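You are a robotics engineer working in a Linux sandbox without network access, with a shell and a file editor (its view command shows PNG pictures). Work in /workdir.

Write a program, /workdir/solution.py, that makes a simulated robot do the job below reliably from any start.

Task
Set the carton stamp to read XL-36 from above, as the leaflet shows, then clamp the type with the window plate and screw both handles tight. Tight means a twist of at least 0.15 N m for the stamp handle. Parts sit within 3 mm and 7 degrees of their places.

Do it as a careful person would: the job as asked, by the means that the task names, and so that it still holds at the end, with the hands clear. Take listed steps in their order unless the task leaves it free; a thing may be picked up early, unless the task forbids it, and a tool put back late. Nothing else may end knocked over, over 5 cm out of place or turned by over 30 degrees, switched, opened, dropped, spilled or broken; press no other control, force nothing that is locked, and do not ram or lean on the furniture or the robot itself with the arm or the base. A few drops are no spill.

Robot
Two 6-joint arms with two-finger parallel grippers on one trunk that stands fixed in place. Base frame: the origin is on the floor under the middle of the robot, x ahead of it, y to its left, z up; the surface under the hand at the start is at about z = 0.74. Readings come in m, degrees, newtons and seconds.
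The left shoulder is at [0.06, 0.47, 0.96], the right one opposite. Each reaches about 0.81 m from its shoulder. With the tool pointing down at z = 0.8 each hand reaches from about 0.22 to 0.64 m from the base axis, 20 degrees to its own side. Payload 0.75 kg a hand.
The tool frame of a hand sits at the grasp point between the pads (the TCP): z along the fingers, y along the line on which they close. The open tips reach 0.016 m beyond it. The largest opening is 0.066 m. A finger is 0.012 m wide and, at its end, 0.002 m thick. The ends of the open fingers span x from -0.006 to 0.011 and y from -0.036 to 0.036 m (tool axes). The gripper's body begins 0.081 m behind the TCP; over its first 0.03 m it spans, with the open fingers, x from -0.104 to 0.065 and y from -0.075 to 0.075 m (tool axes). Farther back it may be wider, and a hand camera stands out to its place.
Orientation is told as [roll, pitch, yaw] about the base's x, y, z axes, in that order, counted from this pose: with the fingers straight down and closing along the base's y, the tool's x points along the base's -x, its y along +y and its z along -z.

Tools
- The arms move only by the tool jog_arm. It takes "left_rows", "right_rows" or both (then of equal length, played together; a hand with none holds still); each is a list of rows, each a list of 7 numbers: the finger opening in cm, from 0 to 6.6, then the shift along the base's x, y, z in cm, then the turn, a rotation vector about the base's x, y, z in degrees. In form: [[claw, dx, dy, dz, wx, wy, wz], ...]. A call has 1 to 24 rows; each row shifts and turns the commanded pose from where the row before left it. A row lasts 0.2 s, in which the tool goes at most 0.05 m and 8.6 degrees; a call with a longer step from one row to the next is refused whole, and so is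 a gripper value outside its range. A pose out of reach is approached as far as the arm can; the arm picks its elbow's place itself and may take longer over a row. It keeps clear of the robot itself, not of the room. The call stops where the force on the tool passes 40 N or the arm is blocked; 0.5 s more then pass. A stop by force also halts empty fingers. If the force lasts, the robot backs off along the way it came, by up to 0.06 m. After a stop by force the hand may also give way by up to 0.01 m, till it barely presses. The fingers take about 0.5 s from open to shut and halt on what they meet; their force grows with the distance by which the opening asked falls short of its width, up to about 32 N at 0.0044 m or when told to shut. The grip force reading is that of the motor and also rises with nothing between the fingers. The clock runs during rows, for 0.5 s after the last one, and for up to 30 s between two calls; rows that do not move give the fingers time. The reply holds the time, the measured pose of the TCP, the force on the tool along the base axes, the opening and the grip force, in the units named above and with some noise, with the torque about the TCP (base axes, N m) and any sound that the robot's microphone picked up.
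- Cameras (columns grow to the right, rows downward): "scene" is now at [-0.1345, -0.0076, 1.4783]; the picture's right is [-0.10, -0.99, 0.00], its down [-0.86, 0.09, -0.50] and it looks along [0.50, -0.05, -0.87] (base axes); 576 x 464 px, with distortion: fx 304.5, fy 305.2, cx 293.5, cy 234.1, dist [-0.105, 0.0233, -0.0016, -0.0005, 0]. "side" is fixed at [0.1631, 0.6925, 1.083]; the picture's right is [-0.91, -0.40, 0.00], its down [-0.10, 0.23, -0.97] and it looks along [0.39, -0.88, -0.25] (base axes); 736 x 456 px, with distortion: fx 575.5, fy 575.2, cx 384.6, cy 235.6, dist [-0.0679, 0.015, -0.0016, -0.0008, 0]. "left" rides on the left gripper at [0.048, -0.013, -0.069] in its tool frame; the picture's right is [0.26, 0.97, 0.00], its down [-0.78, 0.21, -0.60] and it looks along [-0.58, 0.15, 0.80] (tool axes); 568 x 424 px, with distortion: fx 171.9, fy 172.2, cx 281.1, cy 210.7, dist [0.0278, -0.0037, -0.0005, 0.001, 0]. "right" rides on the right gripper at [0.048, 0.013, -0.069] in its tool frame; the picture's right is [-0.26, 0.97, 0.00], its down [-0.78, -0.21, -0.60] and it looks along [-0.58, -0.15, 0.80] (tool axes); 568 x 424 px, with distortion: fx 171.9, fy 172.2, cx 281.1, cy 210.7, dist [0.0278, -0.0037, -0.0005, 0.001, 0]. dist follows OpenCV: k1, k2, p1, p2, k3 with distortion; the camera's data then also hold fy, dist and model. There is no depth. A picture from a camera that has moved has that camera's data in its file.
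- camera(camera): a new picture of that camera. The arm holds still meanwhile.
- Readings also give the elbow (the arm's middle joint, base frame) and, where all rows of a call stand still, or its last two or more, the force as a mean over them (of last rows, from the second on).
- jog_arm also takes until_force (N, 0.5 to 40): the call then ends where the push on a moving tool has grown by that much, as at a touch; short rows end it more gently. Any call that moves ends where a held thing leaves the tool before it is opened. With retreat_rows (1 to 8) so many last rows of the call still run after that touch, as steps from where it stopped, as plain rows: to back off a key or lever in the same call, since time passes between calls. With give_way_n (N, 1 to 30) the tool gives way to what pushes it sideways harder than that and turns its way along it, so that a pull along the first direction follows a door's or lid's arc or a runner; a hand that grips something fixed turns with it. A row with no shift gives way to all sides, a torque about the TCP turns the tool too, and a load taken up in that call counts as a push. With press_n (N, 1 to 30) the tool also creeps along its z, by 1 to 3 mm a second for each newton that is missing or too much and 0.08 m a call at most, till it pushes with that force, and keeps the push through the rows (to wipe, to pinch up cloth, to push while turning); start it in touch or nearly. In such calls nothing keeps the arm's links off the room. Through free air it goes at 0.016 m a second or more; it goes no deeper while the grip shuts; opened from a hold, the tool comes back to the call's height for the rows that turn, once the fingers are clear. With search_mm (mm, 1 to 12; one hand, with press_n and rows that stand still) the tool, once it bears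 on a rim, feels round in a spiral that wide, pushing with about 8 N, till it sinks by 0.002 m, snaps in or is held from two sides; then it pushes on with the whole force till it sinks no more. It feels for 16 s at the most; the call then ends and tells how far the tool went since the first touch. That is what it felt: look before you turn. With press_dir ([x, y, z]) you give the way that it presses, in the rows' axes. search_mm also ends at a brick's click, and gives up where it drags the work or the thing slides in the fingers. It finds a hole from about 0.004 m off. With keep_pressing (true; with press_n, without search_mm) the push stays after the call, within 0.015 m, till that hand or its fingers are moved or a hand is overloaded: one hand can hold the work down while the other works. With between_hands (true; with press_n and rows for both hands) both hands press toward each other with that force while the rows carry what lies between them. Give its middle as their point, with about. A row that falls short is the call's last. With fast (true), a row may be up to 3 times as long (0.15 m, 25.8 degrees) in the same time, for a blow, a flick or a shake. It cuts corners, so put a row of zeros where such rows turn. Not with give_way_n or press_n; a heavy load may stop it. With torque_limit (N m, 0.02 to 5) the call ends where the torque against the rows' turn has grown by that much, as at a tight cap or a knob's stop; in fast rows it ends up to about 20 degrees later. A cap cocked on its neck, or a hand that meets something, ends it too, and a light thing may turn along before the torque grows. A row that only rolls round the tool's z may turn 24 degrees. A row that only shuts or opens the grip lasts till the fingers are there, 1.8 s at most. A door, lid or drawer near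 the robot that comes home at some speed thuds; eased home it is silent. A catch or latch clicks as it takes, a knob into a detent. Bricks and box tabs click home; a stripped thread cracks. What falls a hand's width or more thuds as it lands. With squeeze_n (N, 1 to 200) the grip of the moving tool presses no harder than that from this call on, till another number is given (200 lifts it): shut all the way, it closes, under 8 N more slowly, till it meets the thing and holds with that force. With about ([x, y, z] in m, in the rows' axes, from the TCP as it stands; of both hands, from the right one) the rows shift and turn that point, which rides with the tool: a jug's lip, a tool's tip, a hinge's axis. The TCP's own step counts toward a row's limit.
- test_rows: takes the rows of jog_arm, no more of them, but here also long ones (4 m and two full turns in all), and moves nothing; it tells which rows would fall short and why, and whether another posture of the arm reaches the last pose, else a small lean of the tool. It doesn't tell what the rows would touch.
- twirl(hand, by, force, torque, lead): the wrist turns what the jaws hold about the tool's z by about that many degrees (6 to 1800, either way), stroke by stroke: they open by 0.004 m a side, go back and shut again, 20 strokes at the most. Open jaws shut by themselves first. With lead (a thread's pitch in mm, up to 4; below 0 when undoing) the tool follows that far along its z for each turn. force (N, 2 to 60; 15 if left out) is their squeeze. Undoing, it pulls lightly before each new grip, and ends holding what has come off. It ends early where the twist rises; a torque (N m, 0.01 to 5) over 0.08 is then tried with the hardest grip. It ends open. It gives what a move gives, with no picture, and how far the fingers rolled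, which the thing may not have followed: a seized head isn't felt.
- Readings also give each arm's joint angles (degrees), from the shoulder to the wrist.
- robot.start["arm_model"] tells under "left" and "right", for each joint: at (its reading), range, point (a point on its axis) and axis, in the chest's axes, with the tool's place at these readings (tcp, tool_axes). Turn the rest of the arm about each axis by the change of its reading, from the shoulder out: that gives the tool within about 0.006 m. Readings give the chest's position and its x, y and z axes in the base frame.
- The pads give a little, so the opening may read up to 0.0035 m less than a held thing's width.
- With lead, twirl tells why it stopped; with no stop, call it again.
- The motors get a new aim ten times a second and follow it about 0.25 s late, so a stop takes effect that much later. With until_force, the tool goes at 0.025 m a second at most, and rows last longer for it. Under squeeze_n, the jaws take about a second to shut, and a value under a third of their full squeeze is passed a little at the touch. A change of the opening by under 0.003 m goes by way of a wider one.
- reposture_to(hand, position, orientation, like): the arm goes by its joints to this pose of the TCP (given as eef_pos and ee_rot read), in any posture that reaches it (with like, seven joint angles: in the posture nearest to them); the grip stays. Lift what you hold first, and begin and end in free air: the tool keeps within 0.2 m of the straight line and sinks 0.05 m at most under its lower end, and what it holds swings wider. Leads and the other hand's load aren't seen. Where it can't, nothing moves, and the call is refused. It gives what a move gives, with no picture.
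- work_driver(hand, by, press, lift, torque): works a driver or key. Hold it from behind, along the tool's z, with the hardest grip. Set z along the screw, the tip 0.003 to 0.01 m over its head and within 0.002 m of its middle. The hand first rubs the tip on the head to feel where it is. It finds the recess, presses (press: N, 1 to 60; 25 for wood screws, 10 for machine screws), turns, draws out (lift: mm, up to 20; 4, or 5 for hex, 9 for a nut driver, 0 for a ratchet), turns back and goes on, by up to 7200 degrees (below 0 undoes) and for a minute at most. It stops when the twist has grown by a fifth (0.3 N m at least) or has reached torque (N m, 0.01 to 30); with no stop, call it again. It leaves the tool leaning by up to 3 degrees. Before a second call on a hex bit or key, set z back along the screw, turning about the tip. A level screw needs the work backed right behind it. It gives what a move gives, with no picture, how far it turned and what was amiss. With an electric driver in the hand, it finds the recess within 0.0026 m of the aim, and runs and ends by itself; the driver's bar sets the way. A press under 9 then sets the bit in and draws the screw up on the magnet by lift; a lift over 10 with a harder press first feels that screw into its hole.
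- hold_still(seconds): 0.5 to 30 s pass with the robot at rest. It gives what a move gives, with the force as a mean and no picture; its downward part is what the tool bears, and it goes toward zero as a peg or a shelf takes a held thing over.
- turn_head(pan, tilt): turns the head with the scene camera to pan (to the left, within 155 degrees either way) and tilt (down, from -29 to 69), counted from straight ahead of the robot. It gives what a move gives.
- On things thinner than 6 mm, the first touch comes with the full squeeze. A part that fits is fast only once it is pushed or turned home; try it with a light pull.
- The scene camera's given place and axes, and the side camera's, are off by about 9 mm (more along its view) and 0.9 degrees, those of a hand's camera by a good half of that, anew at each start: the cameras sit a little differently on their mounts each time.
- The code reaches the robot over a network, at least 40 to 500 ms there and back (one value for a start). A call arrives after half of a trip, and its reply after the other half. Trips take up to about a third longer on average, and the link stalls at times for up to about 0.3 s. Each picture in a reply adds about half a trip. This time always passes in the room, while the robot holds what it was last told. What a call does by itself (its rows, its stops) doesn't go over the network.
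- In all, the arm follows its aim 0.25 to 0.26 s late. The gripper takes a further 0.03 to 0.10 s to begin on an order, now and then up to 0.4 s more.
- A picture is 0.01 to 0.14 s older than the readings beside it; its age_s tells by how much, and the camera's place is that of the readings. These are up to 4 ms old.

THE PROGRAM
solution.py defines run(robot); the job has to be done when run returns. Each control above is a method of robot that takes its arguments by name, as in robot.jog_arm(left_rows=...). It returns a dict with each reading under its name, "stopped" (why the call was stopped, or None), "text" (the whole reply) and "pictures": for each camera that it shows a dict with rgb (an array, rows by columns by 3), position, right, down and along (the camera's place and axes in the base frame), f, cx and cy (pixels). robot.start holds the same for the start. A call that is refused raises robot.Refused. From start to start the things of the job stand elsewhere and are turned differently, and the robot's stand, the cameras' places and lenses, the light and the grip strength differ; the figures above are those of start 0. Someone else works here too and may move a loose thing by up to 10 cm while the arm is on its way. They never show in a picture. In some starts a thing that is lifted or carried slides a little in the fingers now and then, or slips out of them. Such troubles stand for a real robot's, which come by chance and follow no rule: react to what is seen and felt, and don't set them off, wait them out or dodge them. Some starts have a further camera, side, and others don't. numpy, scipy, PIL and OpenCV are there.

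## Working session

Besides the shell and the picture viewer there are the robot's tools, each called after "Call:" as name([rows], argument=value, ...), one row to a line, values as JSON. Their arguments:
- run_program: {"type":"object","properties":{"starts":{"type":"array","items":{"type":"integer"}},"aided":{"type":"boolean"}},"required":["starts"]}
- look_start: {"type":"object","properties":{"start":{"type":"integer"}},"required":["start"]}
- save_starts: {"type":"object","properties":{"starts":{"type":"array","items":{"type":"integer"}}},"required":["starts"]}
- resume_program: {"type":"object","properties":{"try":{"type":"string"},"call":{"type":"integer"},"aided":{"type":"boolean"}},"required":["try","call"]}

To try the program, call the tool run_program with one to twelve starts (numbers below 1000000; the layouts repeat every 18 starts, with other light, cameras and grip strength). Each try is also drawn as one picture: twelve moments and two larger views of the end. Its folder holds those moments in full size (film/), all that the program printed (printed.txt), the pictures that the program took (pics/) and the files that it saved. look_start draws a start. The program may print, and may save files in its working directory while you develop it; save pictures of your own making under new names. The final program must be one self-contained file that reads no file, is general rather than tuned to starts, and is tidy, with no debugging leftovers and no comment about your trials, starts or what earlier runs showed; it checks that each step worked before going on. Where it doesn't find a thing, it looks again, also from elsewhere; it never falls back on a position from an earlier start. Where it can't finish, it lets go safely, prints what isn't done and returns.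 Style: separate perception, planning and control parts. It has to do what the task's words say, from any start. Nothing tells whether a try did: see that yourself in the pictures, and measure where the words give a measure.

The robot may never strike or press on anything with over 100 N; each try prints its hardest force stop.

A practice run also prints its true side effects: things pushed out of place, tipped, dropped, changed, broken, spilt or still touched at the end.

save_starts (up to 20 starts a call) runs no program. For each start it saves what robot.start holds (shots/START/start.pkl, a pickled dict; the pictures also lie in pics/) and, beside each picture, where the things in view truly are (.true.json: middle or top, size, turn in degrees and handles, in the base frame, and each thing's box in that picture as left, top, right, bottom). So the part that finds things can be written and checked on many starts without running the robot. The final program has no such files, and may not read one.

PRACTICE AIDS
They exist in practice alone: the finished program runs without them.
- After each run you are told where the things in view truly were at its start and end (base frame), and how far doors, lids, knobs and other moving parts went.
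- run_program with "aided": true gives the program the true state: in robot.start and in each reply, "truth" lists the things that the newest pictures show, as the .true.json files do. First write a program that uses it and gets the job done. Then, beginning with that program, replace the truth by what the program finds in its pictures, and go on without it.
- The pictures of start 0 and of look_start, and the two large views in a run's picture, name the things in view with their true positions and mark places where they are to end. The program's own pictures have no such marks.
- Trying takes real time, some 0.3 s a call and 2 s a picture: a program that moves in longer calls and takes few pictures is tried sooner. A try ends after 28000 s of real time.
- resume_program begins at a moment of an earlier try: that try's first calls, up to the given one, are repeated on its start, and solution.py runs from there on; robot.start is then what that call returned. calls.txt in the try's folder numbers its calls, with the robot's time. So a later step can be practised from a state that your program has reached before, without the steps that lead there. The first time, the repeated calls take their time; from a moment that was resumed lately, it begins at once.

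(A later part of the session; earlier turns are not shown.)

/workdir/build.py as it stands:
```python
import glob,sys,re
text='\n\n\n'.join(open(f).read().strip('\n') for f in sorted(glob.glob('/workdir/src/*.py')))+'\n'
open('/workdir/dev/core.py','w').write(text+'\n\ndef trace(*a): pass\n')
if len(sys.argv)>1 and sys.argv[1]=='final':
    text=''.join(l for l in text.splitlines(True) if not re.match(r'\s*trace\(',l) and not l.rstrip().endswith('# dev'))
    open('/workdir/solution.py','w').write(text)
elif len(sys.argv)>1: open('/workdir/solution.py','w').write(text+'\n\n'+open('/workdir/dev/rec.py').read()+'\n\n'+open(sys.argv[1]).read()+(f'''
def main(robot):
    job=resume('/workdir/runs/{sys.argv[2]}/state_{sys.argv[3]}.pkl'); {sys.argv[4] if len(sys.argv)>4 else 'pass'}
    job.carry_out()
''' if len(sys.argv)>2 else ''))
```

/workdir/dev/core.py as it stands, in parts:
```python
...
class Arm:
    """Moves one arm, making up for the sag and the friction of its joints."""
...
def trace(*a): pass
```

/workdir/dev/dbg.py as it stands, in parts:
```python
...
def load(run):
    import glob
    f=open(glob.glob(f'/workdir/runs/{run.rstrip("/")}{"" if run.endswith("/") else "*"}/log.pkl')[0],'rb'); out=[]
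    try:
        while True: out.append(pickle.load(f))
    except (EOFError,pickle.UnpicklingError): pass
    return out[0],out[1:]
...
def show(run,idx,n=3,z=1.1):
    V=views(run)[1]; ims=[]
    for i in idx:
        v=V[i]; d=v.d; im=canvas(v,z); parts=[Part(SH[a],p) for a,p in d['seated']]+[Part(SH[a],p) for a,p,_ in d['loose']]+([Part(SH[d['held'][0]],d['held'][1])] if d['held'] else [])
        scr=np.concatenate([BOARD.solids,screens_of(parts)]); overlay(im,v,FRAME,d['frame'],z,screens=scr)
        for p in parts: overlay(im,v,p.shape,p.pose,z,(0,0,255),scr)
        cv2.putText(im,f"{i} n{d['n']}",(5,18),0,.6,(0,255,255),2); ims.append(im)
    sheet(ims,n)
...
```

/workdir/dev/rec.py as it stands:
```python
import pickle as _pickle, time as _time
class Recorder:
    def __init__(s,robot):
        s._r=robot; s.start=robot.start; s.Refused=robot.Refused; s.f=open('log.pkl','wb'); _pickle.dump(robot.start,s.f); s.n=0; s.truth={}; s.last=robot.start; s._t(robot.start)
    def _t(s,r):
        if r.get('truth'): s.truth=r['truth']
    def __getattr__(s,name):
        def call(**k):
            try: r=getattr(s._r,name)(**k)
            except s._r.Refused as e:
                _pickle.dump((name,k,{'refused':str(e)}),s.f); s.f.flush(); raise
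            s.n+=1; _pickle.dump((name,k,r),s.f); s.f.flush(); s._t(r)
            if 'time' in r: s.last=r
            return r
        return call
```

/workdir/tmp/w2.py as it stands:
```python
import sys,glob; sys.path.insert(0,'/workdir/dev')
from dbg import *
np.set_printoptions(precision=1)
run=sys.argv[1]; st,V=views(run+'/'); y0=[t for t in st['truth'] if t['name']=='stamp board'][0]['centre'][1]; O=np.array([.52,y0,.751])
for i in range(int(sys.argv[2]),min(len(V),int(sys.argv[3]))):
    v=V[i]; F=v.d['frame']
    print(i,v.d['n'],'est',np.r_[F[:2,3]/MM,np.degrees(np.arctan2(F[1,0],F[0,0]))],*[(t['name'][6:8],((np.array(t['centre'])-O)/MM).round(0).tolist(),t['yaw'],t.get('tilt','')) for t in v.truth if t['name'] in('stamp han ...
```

Call:
resume_program(try="027_start10", call=278, aided=true)

```text
start 10: the program ran to its end; ended at 1345 s after 348 calls; force stops 0; side effects: none; picture: runs/028_start10/film.png
truly, at the start (base frame, m): letter x type middle [0.39, -0.16, 0.767], turned 85.0 degrees; letter l type middle [0.456, 0.272, 0.749], turned 22.0 degrees; dash type middle [0.62, 0.051, 0.767], turned -6.0 degrees; figure three type middle [0.458, 0.026, 0.767], turned -47.0 degrees; figure six type middle [0.421, -0.079, 0.767], turned -62.0 degrees; window plate middle [0.64, -0.09, 0.763], turned -90.0 degrees; stamp handle middle [0.472, -0.316, 0.764], turned -30.0 degrees; stamp handle middle [0.574, -0.291, 0.764], turned 68.0 degrees; figure two type middle [0.455, 0.12, 0.767], turned -90.0 degrees; figure four type middle [0.535, 0.12, 0.767], turned -90.0 degrees; stamp frame middle [0.52, -0.02, 0.775], turned -90.0 degrees; stamp board middle [0.54, -0.02, 0.75], turned -90.0 degrees; letter m type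 middle [0.615, 0.12, 0.767], turned -90.0 degrees
truly, at the end (base frame, m): letter x type middle [0.521, 0.016, 0.767], turned 89.0 degrees; letter l type middle [0.521, -0.004, 0.767], turned -91.0 degrees; dash type middle [0.521, -0.019, 0.767], turned -91.0 degrees; figure three type middle [0.521, -0.035, 0.767], turned -91.0 degrees; figure six type middle [0.52, -0.055, 0.767], turned -91.0 degrees; window plate middle [0.521, -0.02, 0.785], turned -91.0 degrees; stamp handle middle [0.521, 0.05, 0.812], turned 157.0 degrees; stamp handle middle [0.52, -0.09, 0.812], turned -132.0 degrees; figure two type middle [0.456, 0.12, 0.767], turned -90.0 degrees
calls 348 sim 1344.5 real 1939 mishaps []
```

```bash
cd /workdir
cat > tmp/t2.py <<'E'
import sys,glob; sys.path.insert(0,'/workdir/dev')
from dbg import *
run=sys.argv[1]; st,log=load(run+'/'); log=[l for l in log if 'refused' not in l[2]]; y0=round(float(sys.argv[2]),2) if len(sys.argv)>2 else [t for t in st['truth'] if t['name']=='stamp board'][0]['centre'][1]
on=False
for line in open(f'/workdir/runs/{run}/trace.txt'):
    l=line.split()
    if len(l)<3: continue
    if l[2]=='step':
        on=on or 'screwing' in l or 'setting' in l and 'stamp' in l; 
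        if on: print('\n',l[5],l[-1],end=': '); down=l[-1]=='down'
    if not on: continue
    if l[2]=='turn' and not down: print(l[7],end=' ')
    if l[2]=='look':
        T=log[int(l[0])-1][2].get('truth') or []; H=sorted([t for t in T if t['name']=='stamp handle'],key=lambda t:-t['centre'][1]); F=[t for t in T if t['name']=='stamp frame']
        if F: print('['+' '.join('%.0f'%((t['yaw']-F[0]['yaw'])%360) for t in H)+' F%.0f,%.0f,%.0f]'%((F[0]['centre'][0]-.52)*1e3,(F[0]['centre'][1]-y0)*1e3,F[0]['yaw']+90),end=' ')
    if l[2] in('off','drag','mishap'): print('\n  ',*l[2:],end=' ')
print()
E
python tmp/t2.py 028_start10 -0.02; grep " turn " runs/028_start10/trace.txt | awk 'NR%3==1' | head -14 | cut -c1-110
```

```text
 left down: [349 105 F0,0,0] [222 105 F0,0,0] [93 105 F0,0,0] [330 105 F0,0,0] [211 105 F0,0,0] [90 105 F0,0,0] [330 105 F0,0,0] [210 105 F0,0,0] [88 105 F1,0,0] [330 105 F1,0,0] [210 105 F1,0,0] [90 105 F1,0,0] [330 105 F1,0,0] [210 105 F1,0,0] [90 105 F1,0,0] [331 106 F1,-1,-1] [211 106 F1,-1,-1] 
 right down: [163 106 F1,-1,-1] [163 311 F1,-1,-1] [163 161 F1,0,-1] [163 11 F1,0,-1] [163 221 F1,-1,-1] [163 71 F1,0,-1] [163 280 F1,0,-1] [163 129 F1,0,-1] [163 341 F1,-1,-1] [163 190 F1,-1,-1] [163 41 F1,-1,-1] [163 250 F1,-1,-1] [163 100 F1,-1,-1] [163 311 F1,-1,-1] 
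 right snug: [163 276 F1,-1,-1] -0.15 -0.12 -0.07 -0.21 -0.12 -0.13 -0.16 -0.05 -0.09 -0.03 -0.06 [163 123 F1,-1,-1] -0.09 -0.01 -0.09 -0.02 -0.12 -0.11 -0.10 -0.11 -0.02 0.02 0.10 [163 331 F1,0,-1] 0.13 
 left snug: [163 319 F0,-1,-1] -0.14 -0.03 -0.06 -0.17 -0.13 -0.18 -0.15 -0.03 -0.05 [37 319 F1,-1,-1] -0.11 -0.05 -0.12 -0.14 -0.14 0.02 0.05 0.00 0.09 [273 319 F1,-1,-1] 0.08 0.15 
 left tight: [249 319 F1,0,-1] 0.41 0.26 
 right tight: [247 320 F1,0,-1] 0.33 0.25 0.19 0.22 0.43 
 stamp stood: [248 319 F0,0,-2] 
   off [ 2. -0.] [-1.6 0. ] [248 319 F0,0,-2] 
   drag [ 2. -0.] [ 2. -0.] [-0. 0.5 -2.1] 
   drag [ 2. -0.] [ 4.1 -0.5] [-0.7 0.3 -3. ] 
   drag [ 2. -0.] [ 6.9 -0.9] [ 0.5 0.1 -2.9] 
   drag [ 2. -0.] [ 8.5 -1.1] [ 3. 0.3 -2.8] 
   drag [ 2. -0.] [ 7.5 -1.4] [ 2.4 0.4 -3.5] 
   drag [ 2. -0.] [ 6.8 -2.1] [ 2.4 0.2 -3.4] [247 319 F1,-1,-1] 
   off [0.6 0.5] [-1.7 0.5] [247 319 F1,-1,-1] 
   drag [-1.7 0.5] [-1.7 0.5] [0. 0.1 0.1] 
   drag [-1.7 0.5] [-3.5 0.9] [-1.4 0.1 0.7] 
   drag [-1.7 0.5] [-4.3 1.6] [-2.5 0. 0.9] 
   drag [-1.7 0.5] [-3.4 2.1] [-3.9 0.2 1.4] 
   drag [-1.7 0.5] [-1.2 2.4] [-1.2 0.2 0.2] 
   drag [-1.7 0.5] [-2.1 2.9] [-2.5 0.3 1. ] 
   drag [-1.7 0.5] [-1.1 3.2] [-1.8 0.2 0.8] [248 319 F1,0,-1] 
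   off [ 0.8 -0.5] [-0.8 -0.5] 
   7   558 turn 125.0 z 42.65 twist -0.09 31.2 [-0.4 -1.3 -4.2 -0.2 -0.4 -0.4]
  24   604 turn 125.0 z 41.61 twist -0.00 30.5 [-0.6 -2.3 -2.  -0.8 -0.2 -0.3]
  39   646 turn 125.0 z 40.57 twist -0.03 30.5 [-0.9 -2.2 -1.9 -0.6 -0.1 -0.3]
  56   694 turn 125.0 z 39.53 twist -0.05 30.5 [-0.7 -2.3 -2.  -0.7 -0.  -0.5]
  71   736 turn 125.0 z 38.49 twist 0.01 30.5 [-0.9 -2.7 -2.  -0.9 -0.2 -0.6]
  87   780 turn 125.0 z 37.44 twist -0.05 30.5 [-0.2 -1.  -1.4 -0.6 -0.3 -0.6]
 112   840 turn 155.0 z 42.14 twist 0.01 30.5 [ 1.4 -0.3 -3.2  0.3 -0.3  0.7]
 133   893 turn 155.0 z 40.85 twist -0.05 30.5 [ 1.9 -0.8 -1.3  0.   0.1  0.6]
 158   952 turn 155.0 z 39.56 twist -0.05 30.5 [-0.4  0.3 -2.1  0.5  0.2  0.9]
 181  1008 turn 155.0 z 38.26 twist -0.08 30.5 [ 1.  -0.5 -0.8  0.4 -0.   0.4]
 201  1056 turn 37.0 z 37.30 twist -0.00 30.5 [ 0.6 -0.5 -2.2  0.2 -0.4 -0.3]
 212  1074 turn 14.0 z 37.18 twist -0.07 30.5 [ 0.4  0.8  1.3  0.1 -0.1 -0.3]
 215  1080 turn 14.0 z 37.07 twist -0.13 30.5 [ 1.5  0.1  1.1  0.3 -0.4  0.4]
 218  1086 turn 14.0 z 36.95 twist -0.09 30.2 [ 1.7 -0.5  1.2  0.1 -0.2  0.1]
```

```bash
cd /workdir && cat > tmp/t3.py <<'E'
import sys,glob; sys.path.insert(0,'/workdir/dev')
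from dbg import *
for d in [d for p in sys.argv[1:] for d in sorted(glob.glob(f'/workdir/runs/{p}*'))]:
    run=d.split('/')[-1]; st,log=load(run+'/'); log=[l for l in log if 'refused' not in l[2]]; on=False; out=[]
    for line in open(d+'/trace.txt'):
        l=line.split()
        if len(l)<3: continue
        if l[2]=='step': on=l[-1]=='tight'; out+=[[]] if on else []
        if on and l[2]=='turn':
            n,k,r=log[int(l[0])-1]; h='left' if 'left_rows' in k else 'right'; out[-1].append((float(l[7]),r[h+'_finger_force'],r[h+'_width'],h[0]))
    print(run,*[f"| {o[0][3]} F{np.mean([x[1] for x in o]):.0f} w{np.mean([x[2] for x in o])*1e3:.1f} n{len(o)} mean{np.mean([x[0] for x in o[1:]]):.2f}" for o in out if len(o)>1])
E
python tmp/t3.py 025 026 027 028
```

```text
025_start0 | l F32 w30.1 n4 mean0.16
025_start2 | r F21 w30.2 n22 mean0.17 | r F22 w30.3 n5 mean0.20
026_start1
026_start17 | l F33 w29.9 n9 mean0.17 | r F33 w29.9 n3 mean0.33
026_start3 | r F33 w29.9 n2 mean0.51 | r F33 w30.0 n3 mean0.30
026_start5
026_start7 | l F22 w30.2 n13 mean0.13 | r F22 w30.2 n3 mean0.28
026_start8 | l F33 w29.9 n2 mean0.51 | r F32 w29.9 n2 mean0.51
027_start1 | l F26 w30.2 n12 mean0.13 | r F25 w30.2 n8 mean0.26
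027_start10
027_start11 | l F30 w30.1 n2 mean0.37 | r F30 w30.2 n2 mean0.25
027_start12 | l F33 w30.1 n4 mean0.25 | r F31 w30.0 n3 mean0.32
027_start4 | l F31 w30.2 n12 mean0.17 | r F32 w30.1 n2 mean0.41
027_start5 | l F24 w30.3 n5 mean0.21 | r F24 w30.2 n2 mean0.30
027_start6 | l F32 w29.9 n3 mean0.43 | r F33 w29.9 n3 mean0.34
027_start9 | l F33 w30.0 n7 mean0.25 | r F33 w30.0 n2 mean0.50
028_start10 | l F27 w30.5 n2 mean0.26 | r F26 w30.2 n5 mean0.27
```

```bash
cd /workdir && python build.py dev/t.py && python -c "import ast;ast.parse(open('solution.py').read())"; df -h /workdir | tail -1
```

```text
/dev/vda        252G  4.6G   77G   6% /
```

Call:
run_program(starts=[193,194,195,196,197,198,200,201,205,206,207,208], aided=true)

```text
start 193: the program ran to its end; ended at 1557 s after 767 calls; force stops 0; side effects: none; picture: runs/029_start193/film.png
truly, at the start (base frame, m): letter x type middle [0.35, -0.172, 0.754], turned 114.0 degrees; letter l type middle [0.42, 0.205, 0.756], turned 28.0 degrees; dash type middle [0.577, -0.309, 0.767], turned 59.0 degrees; figure three type middle [0.363, 0.135, 0.756], turned -105.0 degrees; figure six type middle [0.389, 0.076, 0.767], turned -55.0 degrees; window plate middle [0.64, -0.14, 0.763], turned -90.0 degrees; stamp handle middle [0.424, -0.026, 0.775], turned -14.0 degrees; stamp handle middle [0.44, -0.163, 0.775], turned -72.0 degrees; figure two type middle [0.455, 0.07, 0.767], turned -90.0 degrees; figure four type middle [0.535, 0.07, 0.767], turned -90.0 degrees; stamp frame middle [0.52, -0.07, 0.775], turned -90.0 degrees; stamp board middle [0.54, -0.07, 0.75], turned -90.0 degrees; letter m type middle [0.615, 0.07, 0.767], turned -90.0 degrees
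truly, at the end (base frame, m): letter x type middle [0.524, -0.03, 0.767], turned -92.0 degrees; letter l type middle [0.523, -0.05, 0.767], turned -92.0 degrees; dash type middle [0.523, -0.066, 0.767], turned 88.0 degrees; figure three type middle [0.522, -0.082, 0.767], turned -92.0 degrees; figure six type middle [0.521, -0.101, 0.767], turned -92.0 degrees; window plate middle [0.523, -0.067, 0.785], turned -92.0 degrees; stamp handle middle [0.525, 0.004, 0.812], turned -163.0 degrees; stamp handle middle [0.52, -0.136, 0.812], turned -134.0 degrees
calls 767 sim 1557.2 real 1768 mishaps ['mishap the handle is not in its place']

start 194: the program ran to its end; ended at 1336 s after 642 calls; force stops 0; side effects: none; picture: runs/029_start194/film.png
truly, at the start (base frame, m): letter x type middle [0.516, -0.313, 0.756], turned 90.0 degrees; letter l type middle [0.608, 0.059, 0.767], turned -93.0 degrees; dash type middle [0.415, -0.059, 0.767], turned -126.0 degrees; figure three type middle [0.359, 0.103, 0.756], turned -86.0 degrees; figure six type middle [0.463, 0.255, 0.754], turned 172.0 degrees; window plate middle [0.64, -0.09, 0.763], turned -90.0 degrees; stamp handle middle [0.461, 0.05, 0.775], turned -87.0 degrees; stamp handle middle [0.39, -0.293, 0.764], turned 124.0 degrees; stamp frame middle [0.52, -0.02, 0.775], turned -90.0 degrees; figure two type middle [0.455, 0.12, 0.767], turned -90.0 degrees; stamp board middle [0.54, -0.02, 0.75], turned -90.0 degrees; figure four type middle [0.535, 0.12, 0.767], turned -90.0 degrees
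truly, at the end (base frame, m): letter x type middle [0.522, 0.016, 0.767], turned -91.0 degrees; letter l type middle [0.522, -0.004, 0.767], turned -91.0 degrees; dash type middle [0.522, -0.019, 0.767], turned -91.0 degrees; figure three type middle [0.522, -0.035, 0.767], turned -91.0 degrees; figure six type middle [0.521, -0.055, 0.767], turned -91.0 degrees; window plate middle [0.522, -0.02, 0.785], turned -91.0 degrees; stamp handle middle [0.521, -0.09, 0.812], turned 64.0 degrees; stamp handle middle [0.522, 0.05, 0.812], turned -143.0 degrees; figure two type middle [0.456, 0.12, 0.767], turned -90.0 degrees
calls 642 sim 1336.2 real 1502 mishaps []

start 195: the program ran to its end; ended at 1230 s after 573 calls; force stops 0; side effects: none; picture: runs/029_start195/film.png
truly, at the start (base frame, m): letter x type middle [0.517, -0.262, 0.767], turned 116.0 degrees; letter l type middle [0.684, 0.25, 0.756], turned 6.0 degrees; dash type middle [0.476, -0.312, 0.756], turned -111.0 degrees; figure three type middle [0.58, -0.034, 0.767], turned 168.0 degrees; figure six type middle [0.486, 0.214, 0.767], turned -161.0 degrees; window plate middle [0.64, -0.09, 0.763], turned -90.0 degrees; stamp handle middle [0.262, -0.113, 0.755], turned 86.0 degrees; stamp handle middle [0.383, -0.23, 0.775], turned -33.0 degrees; figure two type middle [0.455, 0.12, 0.767], turned -90.0 degrees; figure four type middle [0.535, 0.12, 0.767], turned -90.0 degrees; stamp frame middle [0.52, -0.02, 0.775], turned -90.0 degrees; stamp board middle [0.54, -0.02, 0.75], turned -90.0 degrees; letter m type middle [0.615, 0.12, 0.767], turned -90.0 degrees
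truly, at the end (base frame, m): letter x type middle [0.521, 0.017, 0.767], turned -90.0 degrees; letter l type middle [0.521, -0.003, 0.767], turned -90.0 degrees; dash type middle [0.521, -0.019, 0.767], turned -90.0 degrees; figure three type middle [0.521, -0.035, 0.767], turned -90.0 degrees; figure six type middle [0.521, -0.055, 0.767], turned -90.0 degrees; window plate middle [0.522, -0.019, 0.785], turned -90.0 degrees; stamp handle middle [0.521, -0.089, 0.812], turned 112.0 degrees; stamp handle middle [0.521, 0.051, 0.812], turned -170.0 degrees; figure two type middle [0.456, 0.12, 0.767], turned -90.0 degrees
calls 573 sim 1230.3 real 1365 mishaps ['mishap the handle sits badly in the fingers']

start 196: the program ran to its end; ended at 1507 s after 658 calls; force stops 0; side effects: none; picture: runs/029_start196/film.png
truly, at the start (base frame, m): letter x type middle [0.419, -0.081, 0.767], turned 77.0 degrees; letter l type middle [0.588, 0.06, 0.767], turned -113.0 degrees; dash type middle [0.575, -0.276, 0.756], turned 68.0 degrees; figure three type middle [0.56, 0.278, 0.756], turned 178.0 degrees; figure six type middle [0.424, 0.24, 0.756], turned 94.0 degrees; window plate middle [0.64, -0.09, 0.763], turned -90.0 degrees; stamp handle middle [0.418, -0.029, 0.775], turned 139.0 degrees; stamp handle middle [0.519, -0.32, 0.764], turned -166.0 degrees; figure two type middle [0.455, 0.12, 0.767], turned -90.0 degrees; stamp frame middle [0.52, -0.02, 0.775], turned -90.0 degrees; stamp board middle [0.54, -0.02, 0.75], turned -90.0 degrees; figure four type middle [0.535, 0.12, 0.767], turned -90.0 degrees
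truly, at the end (base frame, m): letter x type middle [0.521, 0.017, 0.767], turned 90.0 degrees; letter l type middle [0.521, -0.003, 0.767], turned -90.0 degrees; dash type middle [0.52, -0.019, 0.767], turned 90.0 degrees; figure three type middle [0.52, -0.035, 0.767], turned -90.0 degrees; figure six type middle [0.52, -0.054, 0.767], turned -90.0 degrees; window plate middle [0.521, -0.02, 0.785], turned -90.0 degrees; stamp handle middle [0.521, 0.051, 0.812], turned 65.0 degrees; stamp handle middle [0.52, -0.089, 0.812], turned -36.0 degrees; figure two type middle [0.456, 0.12, 0.767], turned -90.0 degrees
calls 658 sim 1506.4 real 1619 mishaps []

start 197: the program ran to its end; ended at 1505 s after 765 calls; force stops 0; side effects: none; picture: runs/029_start197/film.png
truly, at the start (base frame, m): letter x type middle [0.469, -0.238, 0.767], turned -105.0 degrees; letter l type middle [0.386, 0.153, 0.767], turned -34.0 degrees; dash type middle [0.406, -0.207, 0.767], turned 70.0 degrees; figure three type middle [0.488, 0.21, 0.756], turned -58.0 degrees; figure six type middle [0.718, 0.203, 0.754], turned 129.0 degrees; window plate middle [0.64, -0.14, 0.763], turned -90.0 degrees; stamp handle middle [0.361, -0.037, 0.764], turned -124.0 degrees; stamp handle middle [0.547, -0.371, 0.764], turned -100.0 degrees; figure two type middle [0.455, 0.07, 0.767], turned -90.0 degrees; figure four type middle [0.535, 0.07, 0.767], turned -90.0 degrees; letter m type middle [0.615, 0.07, 0.767], turned -90.0 degrees; stamp frame middle [0.52, -0.07, 0.775], turned -90.0 degrees; stamp board middle [0.54, -0.07, 0.75], turned -90.0 degrees
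truly, at the end (base frame, m): letter x type middle [0.519, -0.034, 0.767], turned -91.0 degrees; letter l type middle [0.519, -0.054, 0.767], turned -91.0 degrees; dash type middle [0.519, -0.07, 0.767], turned 89.0 degrees; figure three type middle [0.519, -0.085, 0.767], turned -91.0 degrees; figure six type middle [0.518, -0.105, 0.767], turned -91.0 degrees; window plate middle [0.519, -0.071, 0.785], turned -91.0 degrees; stamp handle middle [0.517, -0.14, 0.812], turned -165.0 degrees; stamp handle middle [0.52, 0.0, 0.812], turned 13.0 degrees
calls 765 sim 1505.4 real 1791 mishaps []

start 198: the program ran to its end; ended at 1433 s after 605 calls; force stops 0; side effects: none; picture: runs/029_start198/film.png
truly, at the start (base frame, m): letter x type middle [0.446, 0.059, 0.767], turned 155.0 degrees; letter l type middle [0.637, 0.067, 0.767], turned -38.0 degrees; dash type middle [0.459, -0.103, 0.767], turned 97.0 degrees; figure three type middle [0.389, 0.217, 0.767], turned 41.0 degrees; figure six type middle [0.519, 0.259, 0.756], turned 48.0 degrees; window plate middle [0.64, -0.09, 0.763], turned -90.0 degrees; stamp handle middle [0.525, -0.284, 0.764], turned -86.0 degrees; stamp handle middle [0.493, -0.22, 0.775], turned 104.0 degrees; figure two type middle [0.455, 0.12, 0.767], turned -90.0 degrees; figure four type middle [0.535, 0.12, 0.767], turned -90.0 degrees; stamp frame middle [0.52, -0.02, 0.775], turned -90.0 degrees; stamp board middle [0.54, -0.02, 0.75], turned -90.0 degrees; letter m type middle [0.615, 0.12, 0.767], turned -90.0 degrees
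truly, at the end (base frame, m): letter x type middle [0.52, 0.017, 0.767], turned 91.0 degrees; letter l type middle [0.521, -0.003, 0.767], turned -89.0 degrees; dash type middle [0.521, -0.019, 0.767], turned 91.0 degrees; figure three type middle [0.521, -0.035, 0.767], turned -89.0 degrees; figure six type middle [0.521, -0.055, 0.767], turned -89.0 degrees; window plate middle [0.521, -0.02, 0.785], turned -90.0 degrees; stamp handle middle [0.521, -0.09, 0.812], turned -117.0 degrees; stamp handle middle [0.52, 0.05, 0.812], turned -85.0 degrees; figure two type middle [0.456, 0.12, 0.767], turned -90.0 degrees
calls 605 sim 1432.8 real 1543 mishaps []

start 200: the program ran to its end; ended at 1193 s after 603 calls; force stops 0; side effects: none; picture: runs/029_start200/film.png
truly, at the start (base frame, m): letter x type middle [0.389, -0.068, 0.767], turned 73.0 degrees; letter l type middle [0.415, -0.145, 0.767], turned 13.0 degrees; dash type middle [0.357, -0.116, 0.756], turned -45.0 degrees; figure three type middle [0.658, 0.15, 0.756], turned 171.0 degrees; figure six type middle [0.385, 0.15, 0.756], turned -85.0 degrees; window plate middle [0.64, -0.19, 0.763], turned -90.0 degrees; stamp handle middle [0.383, 0.009, 0.775], turned 72.0 degrees; stamp handle middle [0.393, -0.235, 0.775], turned -10.0 degrees; figure two type middle [0.455, 0.02, 0.767], turned -90.0 degrees; stamp frame middle [0.52, -0.12, 0.775], turned -90.0 degrees; figure four type middle [0.535, 0.02, 0.767], turned -90.0 degrees; stamp board middle [0.54, -0.12, 0.75], turned -90.0 degrees; letter m type middle [0.615, 0.02, 0.767], turned -90.0 degrees
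truly, at the end (base frame, m): letter x type middle [0.521, -0.082, 0.767], turned 90.0 degrees; letter l type middle [0.521, -0.102, 0.767], turned -90.0 degrees; dash type middle [0.521, -0.118, 0.767], turned -90.0 degrees; figure three type middle [0.521, -0.134, 0.767], turned -90.0 degrees; figure six type middle [0.521, -0.154, 0.767], turned -90.0 degrees; window plate middle [0.522, -0.118, 0.785], turned -90.0 degrees; stamp handle middle [0.52, -0.189, 0.812], turned 25.0 degrees; stamp handle middle [0.521, -0.049, 0.812], turned 69.0 degrees
calls 603 sim 1192.6 real 1337 mishaps ['mishap the handle sits badly in the fingers']

start 201: the program ran to its end; ended at 1428 s after 664 calls; force stops 0; side effects: none; picture: runs/029_start201/film.png
truly, at the start (base frame, m): letter x type middle [0.573, -0.419, 0.756], turned 123.0 degrees; letter l type middle [0.389, -0.074, 0.767], turned -51.0 degrees; dash type middle [0.444, -0.289, 0.767], turned -84.0 degrees; figure three type middle [0.677, -0.064, 0.767], turned 77.0 degrees; figure six type middle [0.469, 0.154, 0.756], turned 143.0 degrees; window plate middle [0.64, -0.19, 0.763], turned -90.0 degrees; stamp handle middle [0.393, -0.323, 0.775], turned -4.0 degrees; stamp handle middle [0.408, -0.481, 0.755], turned -32.0 degrees; figure two type middle [0.455, 0.02, 0.767], turned -90.0 degrees; figure four type middle [0.535, 0.02, 0.767], turned -90.0 degrees; stamp frame middle [0.52, -0.12, 0.775], turned -90.0 degrees; stamp board middle [0.54, -0.12, 0.75], turned -90.0 degrees; letter m type middle [0.615, 0.02, 0.767], turned -90.0 degrees
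truly, at the end (base frame, m): letter x type middle [0.521, -0.084, 0.767], turned -90.0 degrees; letter l type middle [0.521, -0.104, 0.767], turned -90.0 degrees; dash type middle [0.521, -0.119, 0.767], turned 90.0 degrees; figure three type middle [0.521, -0.135, 0.767], turned -90.0 degrees; figure six type middle [0.521, -0.155, 0.767], turned -90.0 degrees; window plate middle [0.522, -0.12, 0.785], turned -90.0 degrees; stamp handle middle [0.52, -0.05, 0.812], turned -175.0 degrees; stamp handle middle [0.521, -0.19, 0.812], turned 172.0 degrees
calls 664 sim 1427.8 real 1669 mishaps []

start 205: the program ran to its end; ended at 653 s after 301 calls; force stops 0; side effects: none; picture: runs/029_start205/film.png
truly, at the start (base frame, m): letter x type middle [0.587, -0.139, 0.767], turned -35.0 degrees; letter l type middle [0.356, -0.084, 0.756], turned -123.0 degrees; dash type middle [0.623, -0.355, 0.746], turned -9.0 degrees; figure three type middle [0.486, 0.226, 0.756], turned 115.0 degrees; figure six type middle [0.386, 0.042, 0.767], turned -141.0 degrees; window plate middle [0.64, -0.14, 0.763], turned -90.0 degrees; stamp handle middle [0.419, -0.17, 0.775], turned 161.0 degrees; stamp handle middle [0.254, -0.329, 0.755], turned 109.0 degrees; figure two type middle [0.455, 0.07, 0.767], turned -90.0 degrees; stamp frame middle [0.52, -0.07, 0.775], turned -90.0 degrees; figure four type middle [0.535, 0.07, 0.767], turned -90.0 degrees; stamp board middle [0.54, -0.07, 0.75], turned -90.0 degrees; letter m type middle [0.615, 0.07, 0.767], turned -90.0 degrees
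truly, at the end (base frame, m): letter x type middle [0.52, -0.034, 0.767], turned -90.0 degrees; letter l type middle [0.52, -0.054, 0.767], turned -90.0 degrees; dash type middle [0.521, -0.069, 0.767], turned 90.0 degrees; figure three type middle [0.521, -0.085, 0.767], turned -90.0 degrees; figure six type middle [0.52, -0.105, 0.767], turned -90.0 degrees; window plate middle [0.55, -0.059, 0.769], turned -90.0 degrees; stamp handle middle [0.419, -0.17, 0.775], turned 161.0 degrees; stamp handle middle [0.254, -0.329, 0.755], turned 109.0 degrees
Stopped because the plate is not to be found. Not done: laying the window plate; fitting the left handle; fitting the right handle; screwing the left handle down; screwing the right handle down; screwing the right handle snug; screwing the left handle snug; screwing the left handle tight; screwing the right handle tight; setting the stamp back where it stood.
calls 301 sim 653.1 real 690 mishaps ['mishap the right arm stopped: stopped in row 9 (right hand)']

start 206: the program ran to its end; ended at 786 s after 356 calls; force stops 0; side effects: none; picture: runs/029_start206/film.png
truly, at the start (base frame, m): letter x type middle [0.345, -0.116, 0.754], turned -109.0 degrees; letter l type middle [0.647, 0.268, 0.749], turned 173.0 degrees; dash type middle [0.394, -0.217, 0.767], turned 135.0 degrees; figure three type middle [0.666, 0.04, 0.767], turned 170.0 degrees; figure six type middle [0.576, 0.198, 0.767], turned 120.0 degrees; window plate middle [0.64, -0.09, 0.763], turned -90.0 degrees; stamp handle middle [0.429, 0.01, 0.775], turned -40.0 degrees; stamp handle middle [0.44, -0.286, 0.764], turned 55.0 degrees; figure two type middle [0.455, 0.12, 0.767], turned -90.0 degrees; figure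 four type middle [0.535, 0.12, 0.767], turned -90.0 degrees; stamp frame middle [0.52, -0.02, 0.775], turned -90.0 degrees; stamp board middle [0.54, -0.02, 0.75], turned -90.0 degrees; letter m type middle [0.615, 0.12, 0.767], turned -90.0 degrees
truly, at the end (base frame, m): letter x type middle [0.52, 0.016, 0.767], turned -90.0 degrees; letter l type middle [0.52, -0.004, 0.767], turned -90.0 degrees; dash type middle [0.52, -0.019, 0.767], turned 90.0 degrees; figure three type middle [0.52, -0.035, 0.767], turned -90.0 degrees; figure six type middle [0.52, -0.055, 0.767], turned -90.0 degrees; window plate middle [0.521, -0.019, 0.785], turned -90.0 degrees; stamp handle middle [0.429, 0.01, 0.775], turned -40.0 degrees; stamp handle middle [0.44, -0.286, 0.764], turned 55.0 degrees; figure two type middle [0.455, 0.12, 0.767], turned -90.0 degrees; figure four type middle [0.535, 0.12, 0.767], turned -90.0 degrees
Stopped because the plate is not to be found. Not done: laying the window plate; fitting the left handle; fitting the right handle; screwing the left handle down; screwing the right handle down; screwing the right handle snug; screwing the left handle snug; screwing the left handle tight; screwing the right handle tight; setting the stamp back where it stood.
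calls 356 sim 785.8 real 784 mishaps ['mishap the plate is not in its place']

start 207: the program ran to its end; ended at 1435 s after 589 calls; force stops 0; side effects: none; picture: runs/029_start207/film.png
truly, at the start (base frame, m): letter x type middle [0.502, -0.18, 0.767], turned -14.0 degrees; letter l type middle [0.641, 0.053, 0.767], turned -176.0 degrees; dash type middle [0.444, -0.284, 0.756], turned -158.0 degrees; figure three type middle [0.552, 0.223, 0.767], turned -147.0 degrees; figure six type middle [0.405, 0.245, 0.756], turned 157.0 degrees; window plate middle [0.64, -0.09, 0.763], turned -90.0 degrees; stamp handle middle [0.389, -0.098, 0.775], turned 121.0 degrees; stamp handle middle [0.426, -0.177, 0.775], turned -32.0 degrees; figure two type middle [0.455, 0.12, 0.767], turned -90.0 degrees; figure four type middle [0.535, 0.12, 0.767], turned -90.0 degrees; stamp frame middle [0.52, -0.02, 0.775], turned -90.0 degrees; stamp board middle [0.54, -0.02, 0.75], turned -90.0 degrees; letter m type middle [0.615, 0.12, 0.767], turned -90.0 degrees
truly, at the end (base frame, m): letter x type middle [0.522, 0.016, 0.767], turned 90.0 degrees; letter l type middle [0.522, -0.004, 0.767], turned -90.0 degrees; dash type middle [0.522, -0.019, 0.767], turned 90.0 degrees; figure three type middle [0.522, -0.035, 0.767], turned -90.0 degrees; figure six type middle [0.522, -0.055, 0.767], turned -90.0 degrees; window plate middle [0.522, -0.02, 0.785], turned -90.0 degrees; stamp handle middle [0.521, -0.09, 0.812], turned -62.0 degrees; stamp handle middle [0.522, 0.05, 0.812], turned -142.0 degrees; figure two type middle [0.456, 0.12, 0.767], turned -90.0 degrees
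calls 589 sim 1434.4 real 1510 mishaps []

start 208: the program ran to its end; ended at 1402 s after 730 calls; force stops 0; side effects: none; picture: runs/029_start208/film.png
truly, at the start (base frame, m): letter x type middle [0.39, -0.16, 0.767], turned 85.0 degrees; letter l type middle [0.456, 0.272, 0.749], turned 22.0 degrees; dash type middle [0.62, 0.051, 0.767], turned -6.0 degrees; figure three type middle [0.458, 0.026, 0.767], turned -47.0 degrees; figure six type middle [0.421, -0.079, 0.767], turned -62.0 degrees; window plate middle [0.64, -0.09, 0.763], turned -90.0 degrees; stamp handle middle [0.472, -0.316, 0.764], turned -30.0 degrees; stamp handle middle [0.574, -0.291, 0.764], turned 68.0 degrees; figure two type middle [0.455, 0.12, 0.767], turned -90.0 degrees; figure four type middle [0.535, 0.12, 0.767], turned -90.0 degrees; stamp frame middle [0.52, -0.02, 0.775], turned -90.0 degrees; stamp board middle [0.54, -0.02, 0.75], turned -90.0 degrees; letter m type middle [0.615, 0.12, 0.767], turned -90.0 degrees
truly, at the end (base frame, m): letter x type middle [0.522, 0.016, 0.767], turned 90.0 degrees; letter l type middle [0.522, -0.004, 0.767], turned -90.0 degrees; dash type middle [0.522, -0.019, 0.767], turned -90.0 degrees; figure three type middle [0.522, -0.035, 0.767], turned -90.0 degrees; figure six type middle [0.522, -0.055, 0.767], turned -90.0 degrees; window plate middle [0.522, -0.02, 0.785], turned -90.0 degrees; stamp handle middle [0.522, 0.05, 0.812], turned -138.0 degrees; stamp handle middle [0.522, -0.09, 0.812], turned 7.0 degrees; figure two type middle [0.456, 0.12, 0.767], turned -90.0 degrees
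calls 730 sim 1401.9 real 1605 mishaps []
```

```bash
cd /workdir; for s in 205 206; do echo == $s; awk '/laying the window/{f=1} f' runs/029_start$s/trace.txt | cut -c1-200 | head -32; done; python - <<'E'
import sys; sys.path.insert(0,'/workdir/dev')
from dbg import *
st,log=load('029_start205/')
for n,k,r in log:
    if r.get('stopped'): print(r['text'][:600])
E
```

```text
== 205
 187   406 step laying the window plate
 189   409 frame 0.81/51 0.97/61 [-0.5  0.4  0.1]
 189   409 look 41 r True [ 0.1 -0.  -0.1 -0.  -0.  -0. ]
 189   409 move plate right True [120.  -70.3  12.8] True [-0.3  0.5 35. ]
 192   421 look 42 r True [-0.2 -0.2  0.1  0.   0.  -0.1]
 195   427 at grasp [ 0.5 -0.1 -0.1 -0.4  0.3 -0. ]
 196   429 gripped 37.0 37.8
 198   434 mishap the right arm stopped: stopped in row 9 (right hand): the held thing left the tool; the commanded pose is now the measured one
 203   439 frame 0.45/66 0.69/101 [ 0.6 -0.4 -0.1]
 203   439 look 43 r True [ 0.   0.1 -0.  -0.  -0.  -0. ]
 205   443 look 44 r True [-0.2  0.1  0.2 -0.   0.  -0. ]
 207   446 frame 0.79/92 0.80/93 [ 0.1 -0.  -0.1]
 207   446 look 45 r True [-0.3 -0.1  0.  -0.1 -0.  -0. ]
 209   452 frame 0.70/43 0.79/48 [ 0.6  1.1 -0.1]
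 209   452 look 46 r True [ 0.3  0.4  0.2 -0.1  0.   0.1]
 211   456 look 47 r True [ 0.6  0.6  0.3 -0.1  0.1 -0. ]
 213   459 frame 0.81/20 0.98/24 [ 0.6  2.1 -0.1]
 213   459 look 48 r True [ 0.4 -0.3 -0.1  0.1  0.1  0.1]
 215   463 frame 0.78/33 0.93/39 [ 1.1  2.3 -0. ]
 215   463 look 49 r True [ 0.8 -0.1  0.1 -0.   0.1  0.2]
 218   472 frame 0.47/18 0.82/30 [ 0.8 -0.8  0.3]
 218   472 look 50 l True [-0.1 -0.1 -0.7  0.1  0.1 -0. ]
 220   476 look 51 l True [ 0.  -0.2 -0.5 -0.   0.1 -0.1]
 222   479 look 52 l False [0. 0. 0. 0. 0. 0.]
 225   486 frame 0.88/29 0.90/29 [ 0.5  0.7 -0. ]
 225   486 look 53 r True [ 0.3 -0.5 -0.2 -0.   0.1  0.1]
 227   491 frame 0.46/50 0.87/96 [ 0.7  0.4 -0.2]
 227   491 look 54 r True [-0.2 -0.3 -0.2  0.  -0.2  0.1]
 229   495 frame 0.75/55 0.85/63 [-1.6  0.2 -0.1]
 229   495 look 55 r True [-0.9  0.   0.4  0.1 -0.   0.1]
 231   498 frame 0.06/2 0.93/28 [-0.7 -0.6  0.1]
 231   498 look 56 r True [-0.  -0.3  0.  -0.1  0.1 -0.1]
== 206
 222   487 step laying the window plate
 224   490 frame 0.78/63 1.00/81 [-0.6 -0.3 -0. ]
 224   490 look 48 r True [ 0.  -0.3  0.2  0.  -0.  -0. ]
 224   490 move plate right True [120.1 -70.3  12.7] True [-0.3 -0.2 35. ]
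 227   502 frame 0.90/36 0.98/38 [ 0.7  0.6 -0.2]
 227   502 look 49 r True [-0.2 -0.5 -0.2  0.1 -0.1 -0. ]
 231   510 at grasp [ 1.1  0.6  0.7  0.3 -0.7  0.2]
 232   511 gripped 37.0 37.8
 235   516 look 50 r True [-0.6 -0.4 -0.   0.1 -0.1 -0. ]
 235   516 held plate 0.97/254 0.97/254 [ 0.3  0.4  0.3 -0.4  0.7 -0.3] False
 237   518 look 51 r True [-0.4 -0.4 -0.1  0.1 -0.1 -0. ]
 237   518 held plate 0.98/258 0.98/258 [ 0.5  0.4  0.1 -0.5  0.3 -0.3] False
 238   520 aligned [ 0.4  0.3  0.1 -0.1  0.2  0.2]
 239   523 lowered [ 0.7 -0.5 -3.2  0.2 -0.2  0. ]
 240   523 look 52 r True [-0.3 -0.5 -0.1  0.1 -0.1 -0. ]
 240   523 held plate 0.97/256 0.97/256 [ 0.3  0.5  0.4 -0.3  0.6 -0.3] False
 240   523 foot -2.6
 241   525 plate down [ 1.6 -1.   6.7  0.1 -0.5 -0. ]
 244   529 frame 0.68/45 0.96/65 [-2.2  0.2 -0.1]
 244   529 look 53 r True [-0.3 -0.2 -0.3  0.1 -0.1 -0. ]
 244   529 seated plate 0.44/99 [ 0.3  0.1 -0.1  0.8 -0.4  0.1]
 246   532 frame 0.18/8 0.77/34 [-1.2 -0.   0.1]
 246   532 look 54 r True [ 0.7 -0.   0.7 -0.1  0.   0.2]
 246   532 seated plate 0.32/174 [-1.8 -2.9  2.7  1.8  0.7  0.2]
 246   532 mishap the plate is not in its place
 250   537 frame 0.09/13 0.86/128 [ 2.8 -0.9 -0.1]
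 250   537 look 55 r True [-0.3  0.1 -0.2 -0.  -0.   0. ]
 252   541 look 56 r True [-0.1 -0.  -0.1  0.   0.  -0. ]
 254   544 frame 0.83/95 0.84/98 [-0.3  0.6 -0. ]
 254   544 look 57 r True [ 0.3 -0.3  0.  -0.   0.1 -0. ]
 256   549 frame 0.52/31 0.63/38 [0.3 2.1 0.1]
 256   549 look 58 r True [ 0.1  0.3  0.1 -0.1 -0.   0.1]
time: 433.6
left_eef_pos: [0.3614, 0.4444, 1.0396]
left_ee_rot: [0.3, 0.1, 0.0]
left_ft_force: [0.1, -1.1, -0.1]
left_torque: [0.01, 0.02, 0.01]
left_width: 0.0282
left_finger_force: 0.0
left_joint angles: [5.0, -10.5, 0.0, 105.5, -0.3, 85.1, 5.0]
left_elbow: [0.0641, 0.47, 1.266]
right_eef_pos: [0.516, -0.1322, 0.8368]
right_ee_rot: [-4.0, 14.5, 174.1]
right_ft_force: [-9.7, -8.0, 0.6]
right_torque: [0.15, -0.26, 0.03]
right_width: 0.0
right_finger_force: 19.5
right_joint angles: [39.1, 41.8, 0.0, 70.5, -9.0, 54.8, -131.2]
right_elbow: [0.2501, -0.3161, 1.144]
right joints allow a turn about 
```

```bash
cd /workdir && for s in 193 197; do python tmp/t2.py 029_start$s | awk '/stamp stood/{f=1} f' | awk '/drag/{n++; last=$0; next} {if(n){print "   x" n, last; n=0}; print}' | cut -c1-170; done; grep -B6 mishap runs/029_start193/trace.txt | cut -c1-150
```

```text
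 stamp stood: [289 318 F-1,5,0] 
   off [ 1.8 -4.9] [ 2.3 -4.9] [289 318 F-1,5,0] 
   x6    drag [ 2.3 -4.9] [ -9.1 -18.7] [ 7.8 -0.1 -1.4] [289 318 F1,5,-1] 
   off [ 1. -4.6] [-2.3 -4.6] [289 318 F1,5,-1] 
   x6    drag [-2.5 -4.9] [-17. -16.3] [ 0. -0.7 5.7] [289 318 F1,5,-1] 
   off [ 1.2 -5. ] [-1.7 -4.9] [289 318 F1,5,-1] 
   x6    drag [-1.7 -4.9] [-12.2 -20.1] [ 4.4 -0.8 -1.5] [289 318 F2,4,-2] 
   off [ 0.9 -4.5] [-3.2 -4.5] [289 318 F2,4,-2] 
   x6    drag [-3.4 -4.7] [-16. -17.8] [ 0.7 -0.5 -0.7] [289 319 F1,4,-2] 
   off [ 1. -4.6] [-3. -4.5] [289 319 F1,4,-2] 
   x6    drag [-3.1 -4.8] [-14.9 -18.8] [ 1.5 -0.5 -1.2] [289 319 F2,4,-2] 
   off [ 0.8 -4.4] [-3.2 -4.3] [289 319 F2,4,-2] 
   x6    drag [-3.2 -4.3] [-15.9 -17.9] [ 1.1 -0.6 -0.4] [289 318 F2,4,-2] 
   off [ 0.8 -4.5] [-4.4 -4.4] [289 318 F2,4,-2] 
 stamp stood: [104 286 F-3,1,-1] 
   off [ 5.4 -0.8] [ 2.9 -0.7] [104 286 F-3,1,-1] 
   x11    drag [ 5.4 -0.8] [ 9.8 -6.7] [ 5.8 -0.5 -1.5] [104 286 F-2,0,0] 
   off [ 3.2 -0.3] [ 2.8 -0.3] [104 286 F-2,0,0] 
   x18    drag [ 3.2 -0.3] [ 6. -0.5] [ 3.4 -1.2 -2. ] [105 287 F-3,-1,-1] 
   off [4.3 0.7] [2.7 0.7] [105 287 F-3,-1,-1] 
   x18    drag [4.3 0.7] [ 0.1 12.5] [ 4.8 0.2 -1.6] [104 286 F-1,-1,0] 
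   off [2.9 0.7] [2.4 0.7] [104 286 F-1,-1,0] 
   x18    drag [2.9 0.7] [-7.1 16. ] [ 3.1 0.3 -1. ] [104 286 F-1,0,0] 
   off [3.1 0.8] [2.4 0.8] [104 286 F-1,0,0] 
   x16    drag [3.1 0.8] [-4.7 15.4] [ 3.2 0.4 -0.2] [104 286 F-1,0,0] 
   off [2.3 0.7] [2.1 0.7] [104 286 F-1,0,0] 
   x16    drag [2.3 0.7] [-3.9 11. ] [ 2.2 0.4 -0.4] [105 287 F-2,0,-1] 
   off [3.8 0.7] [2.1 0.8] [105 287 F-2,0,-1] 
 227   454 frame 0.46/38 0.85/71 [-0.6 -0.1 -0.1]
 227   454 look 52 l True [ 0.1 -0.1 -0.2 -0.  -0.   0. ]
 227   454 seated handle 0.69/41 [-3.7 -0.9 -1.   1.3 -0.4 -0.1]
 229   459 frame 0.85/39 0.94/43 [-0.3 -0.4  0.2]
 229   459 look 53 l True [ 0.2  0.2  0.3 -0.1  0.1  0. ]
 229   459 seated handle 0.24/12 [ 0.1  3.2  0.3 -0.1  0.1 -0. ]
 229   459 mishap the handle is not in its place
```

```bash
cd /workdir && cat > tmp/w3.py <<'E'
import sys,glob; sys.path.insert(0,'/workdir/dev')
from dbg import *
np.set_printoptions(precision=1)
for d in [d for p in sys.argv[1:] for d in sorted(glob.glob(f'/workdir/runs/{p}*'))]:
    r=d.split('/')[-1]; st,log=load(r+'/'); y0=[t for t in st['truth'] if t['name']=='stamp board'][0]['centre'][1]
    steps=[(int(l.split()[0]),l.split(None,3)[3].strip()) for l in open(d+'/trace.txt') if ' step ' in l]
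    log=[l for l in log if 'refused' not in l[2]]
    def at(n,step=1):
        for i in range(min(n,len(log))-(step<0),len(log) if step>0 else 0,step):
            t=[t for t in log[i][2].get('truth',[]) if t['name']=='stamp frame']
            if t and log[i][0]=='camera': t=t[0]; return '%.0f,%.0f,%.0f'%((t['centre'][0]-.52)*1e3,(t['centre'][1]-y0)*1e3,t['yaw']+90)
    print(r[9:],*[f"{s.split()[0][:3]}{s.split()[2][0]}{s.split()[-1][0]}:{at(n)}" for n,s in steps if s.startswith(('laying','fitting the l','screwing','setting the stamp'))],'end',at(9999,-1))
E
python tmp/w3.py 029; python tmp/w2.py 029_start206 51 56 | cut -c1-60;  python - <<'E'
import sys; sys.path.insert(0,'/workdir/dev')
from dbg import *
show('029_start206/',[53,54,55],3,0.95)
E
```

```text
193 laywp:0,0,0 fitlh:0,0,0 scrld:0,0,0 scrrd:0,1,0 scrrs:0,1,0 scrls:0,1,0 scrlt:-1,2,0 scrrt:-2,5,0 setss:-1,5,0 end 2,4,-2
194 laywp:0,0,0 fitlh:0,0,0 scrld:0,0,0 scrrd:1,0,0 scrrs:1,0,0 scrls:1,1,-1 scrlt:1,2,-1 scrrt:1,2,-1 setss:0,2,-2 end 2,0,-1
195 laywp:0,0,0 fitlh:0,0,0 scrld:0,0,0 scrrd:1,0,0 scrrs:1,0,0 scrls:1,1,0 scrlt:1,1,0 scrrt:1,1,0 setss:1,1,0 end 1,1,0
196 laywp:0,0,0 fitlh:0,0,0 scrld:0,0,0 scrrd:1,0,0 scrrs:0,0,-1 scrls:0,0,-1 scrlt:0,1,0 scrrt:0,1,0 setss:0,1,0 end 0,1,0
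197 laywp:0,0,0 fitlh:0,0,0 scrld:0,1,0 scrrd:-1,2,1 scrrs:-2,1,-1 scrls:-3,1,-1 scrlt:-3,1,-1 scrrt:-3,1,-1 setss:-3,1,-1 end -2,0,-1
198 laywp:0,0,0 fitlh:0,0,0 scrld:0,0,0 scrrd:0,0,1 scrrs:1,1,1 scrls:1,1,1 scrlt:1,1,1 scrrt:1,2,1 setss:1,2,1 end 1,0,1
200 laywp:0,0,0 fitlh:0,0,0 scrld:0,0,0 scrrd:1,2,0 scrrs:2,2,0 scrls:1,2,-1 scrlt:1,2,-1 scrrt:1,2,-1 setss:1,2,-1 end 1,1,0
201 laywp:0,0,0 fitlh:0,0,0 scrld:0,0,0 scrrd:0,1,-1 scrrs:1,1,0 scrls:1,1,-1 scrlt:-2,2,0 scrrt:-2,2,0 setss:-3,2,0 end 0,0,0
205 laywp:0,0,0 end 0,0,0
206 laywp:0,0,0 end 0,0,0
207 laywp:0,0,0 fitlh:0,0,0 scrld:0,0,0 scrrd:-1,0,0 scrrs:0,1,0 scrls:-1,0,-1 scrlt:0,0,-1 scrrt:0,0,-1 setss:0,0,-1 end 1,0,0
208 laywp:0,0,0 fitlh:0,0,0 scrld:0,0,0 scrrd:1,0,0 scrrs:1,0,0 scrls:0,0,0 scrlt:1,0,-1 scrrt:1,0,-1 setss:1,0,-2 end 2,0,0
51 237 est [-0.3 -0.2  0.1] ('ha', [-91.0, 30.0, 24.0], -40.
52 240 est [-0.3 -0.2  0.1] ('ha', [-91.0, 30.0, 24.0], -40.
53 244 est [-2.6 -0.1 -0. ] ('ha', [-91.0, 30.0, 24.0], -40.
54 246 est [-2.6 -0.1 -0. ] ('ha', [-91.0, 30.0, 24.0], -40.
55 250 est [ 0.2 -0.9 -0.1] ('ha', [-91.0, 30.0, 24.0], -40.
```

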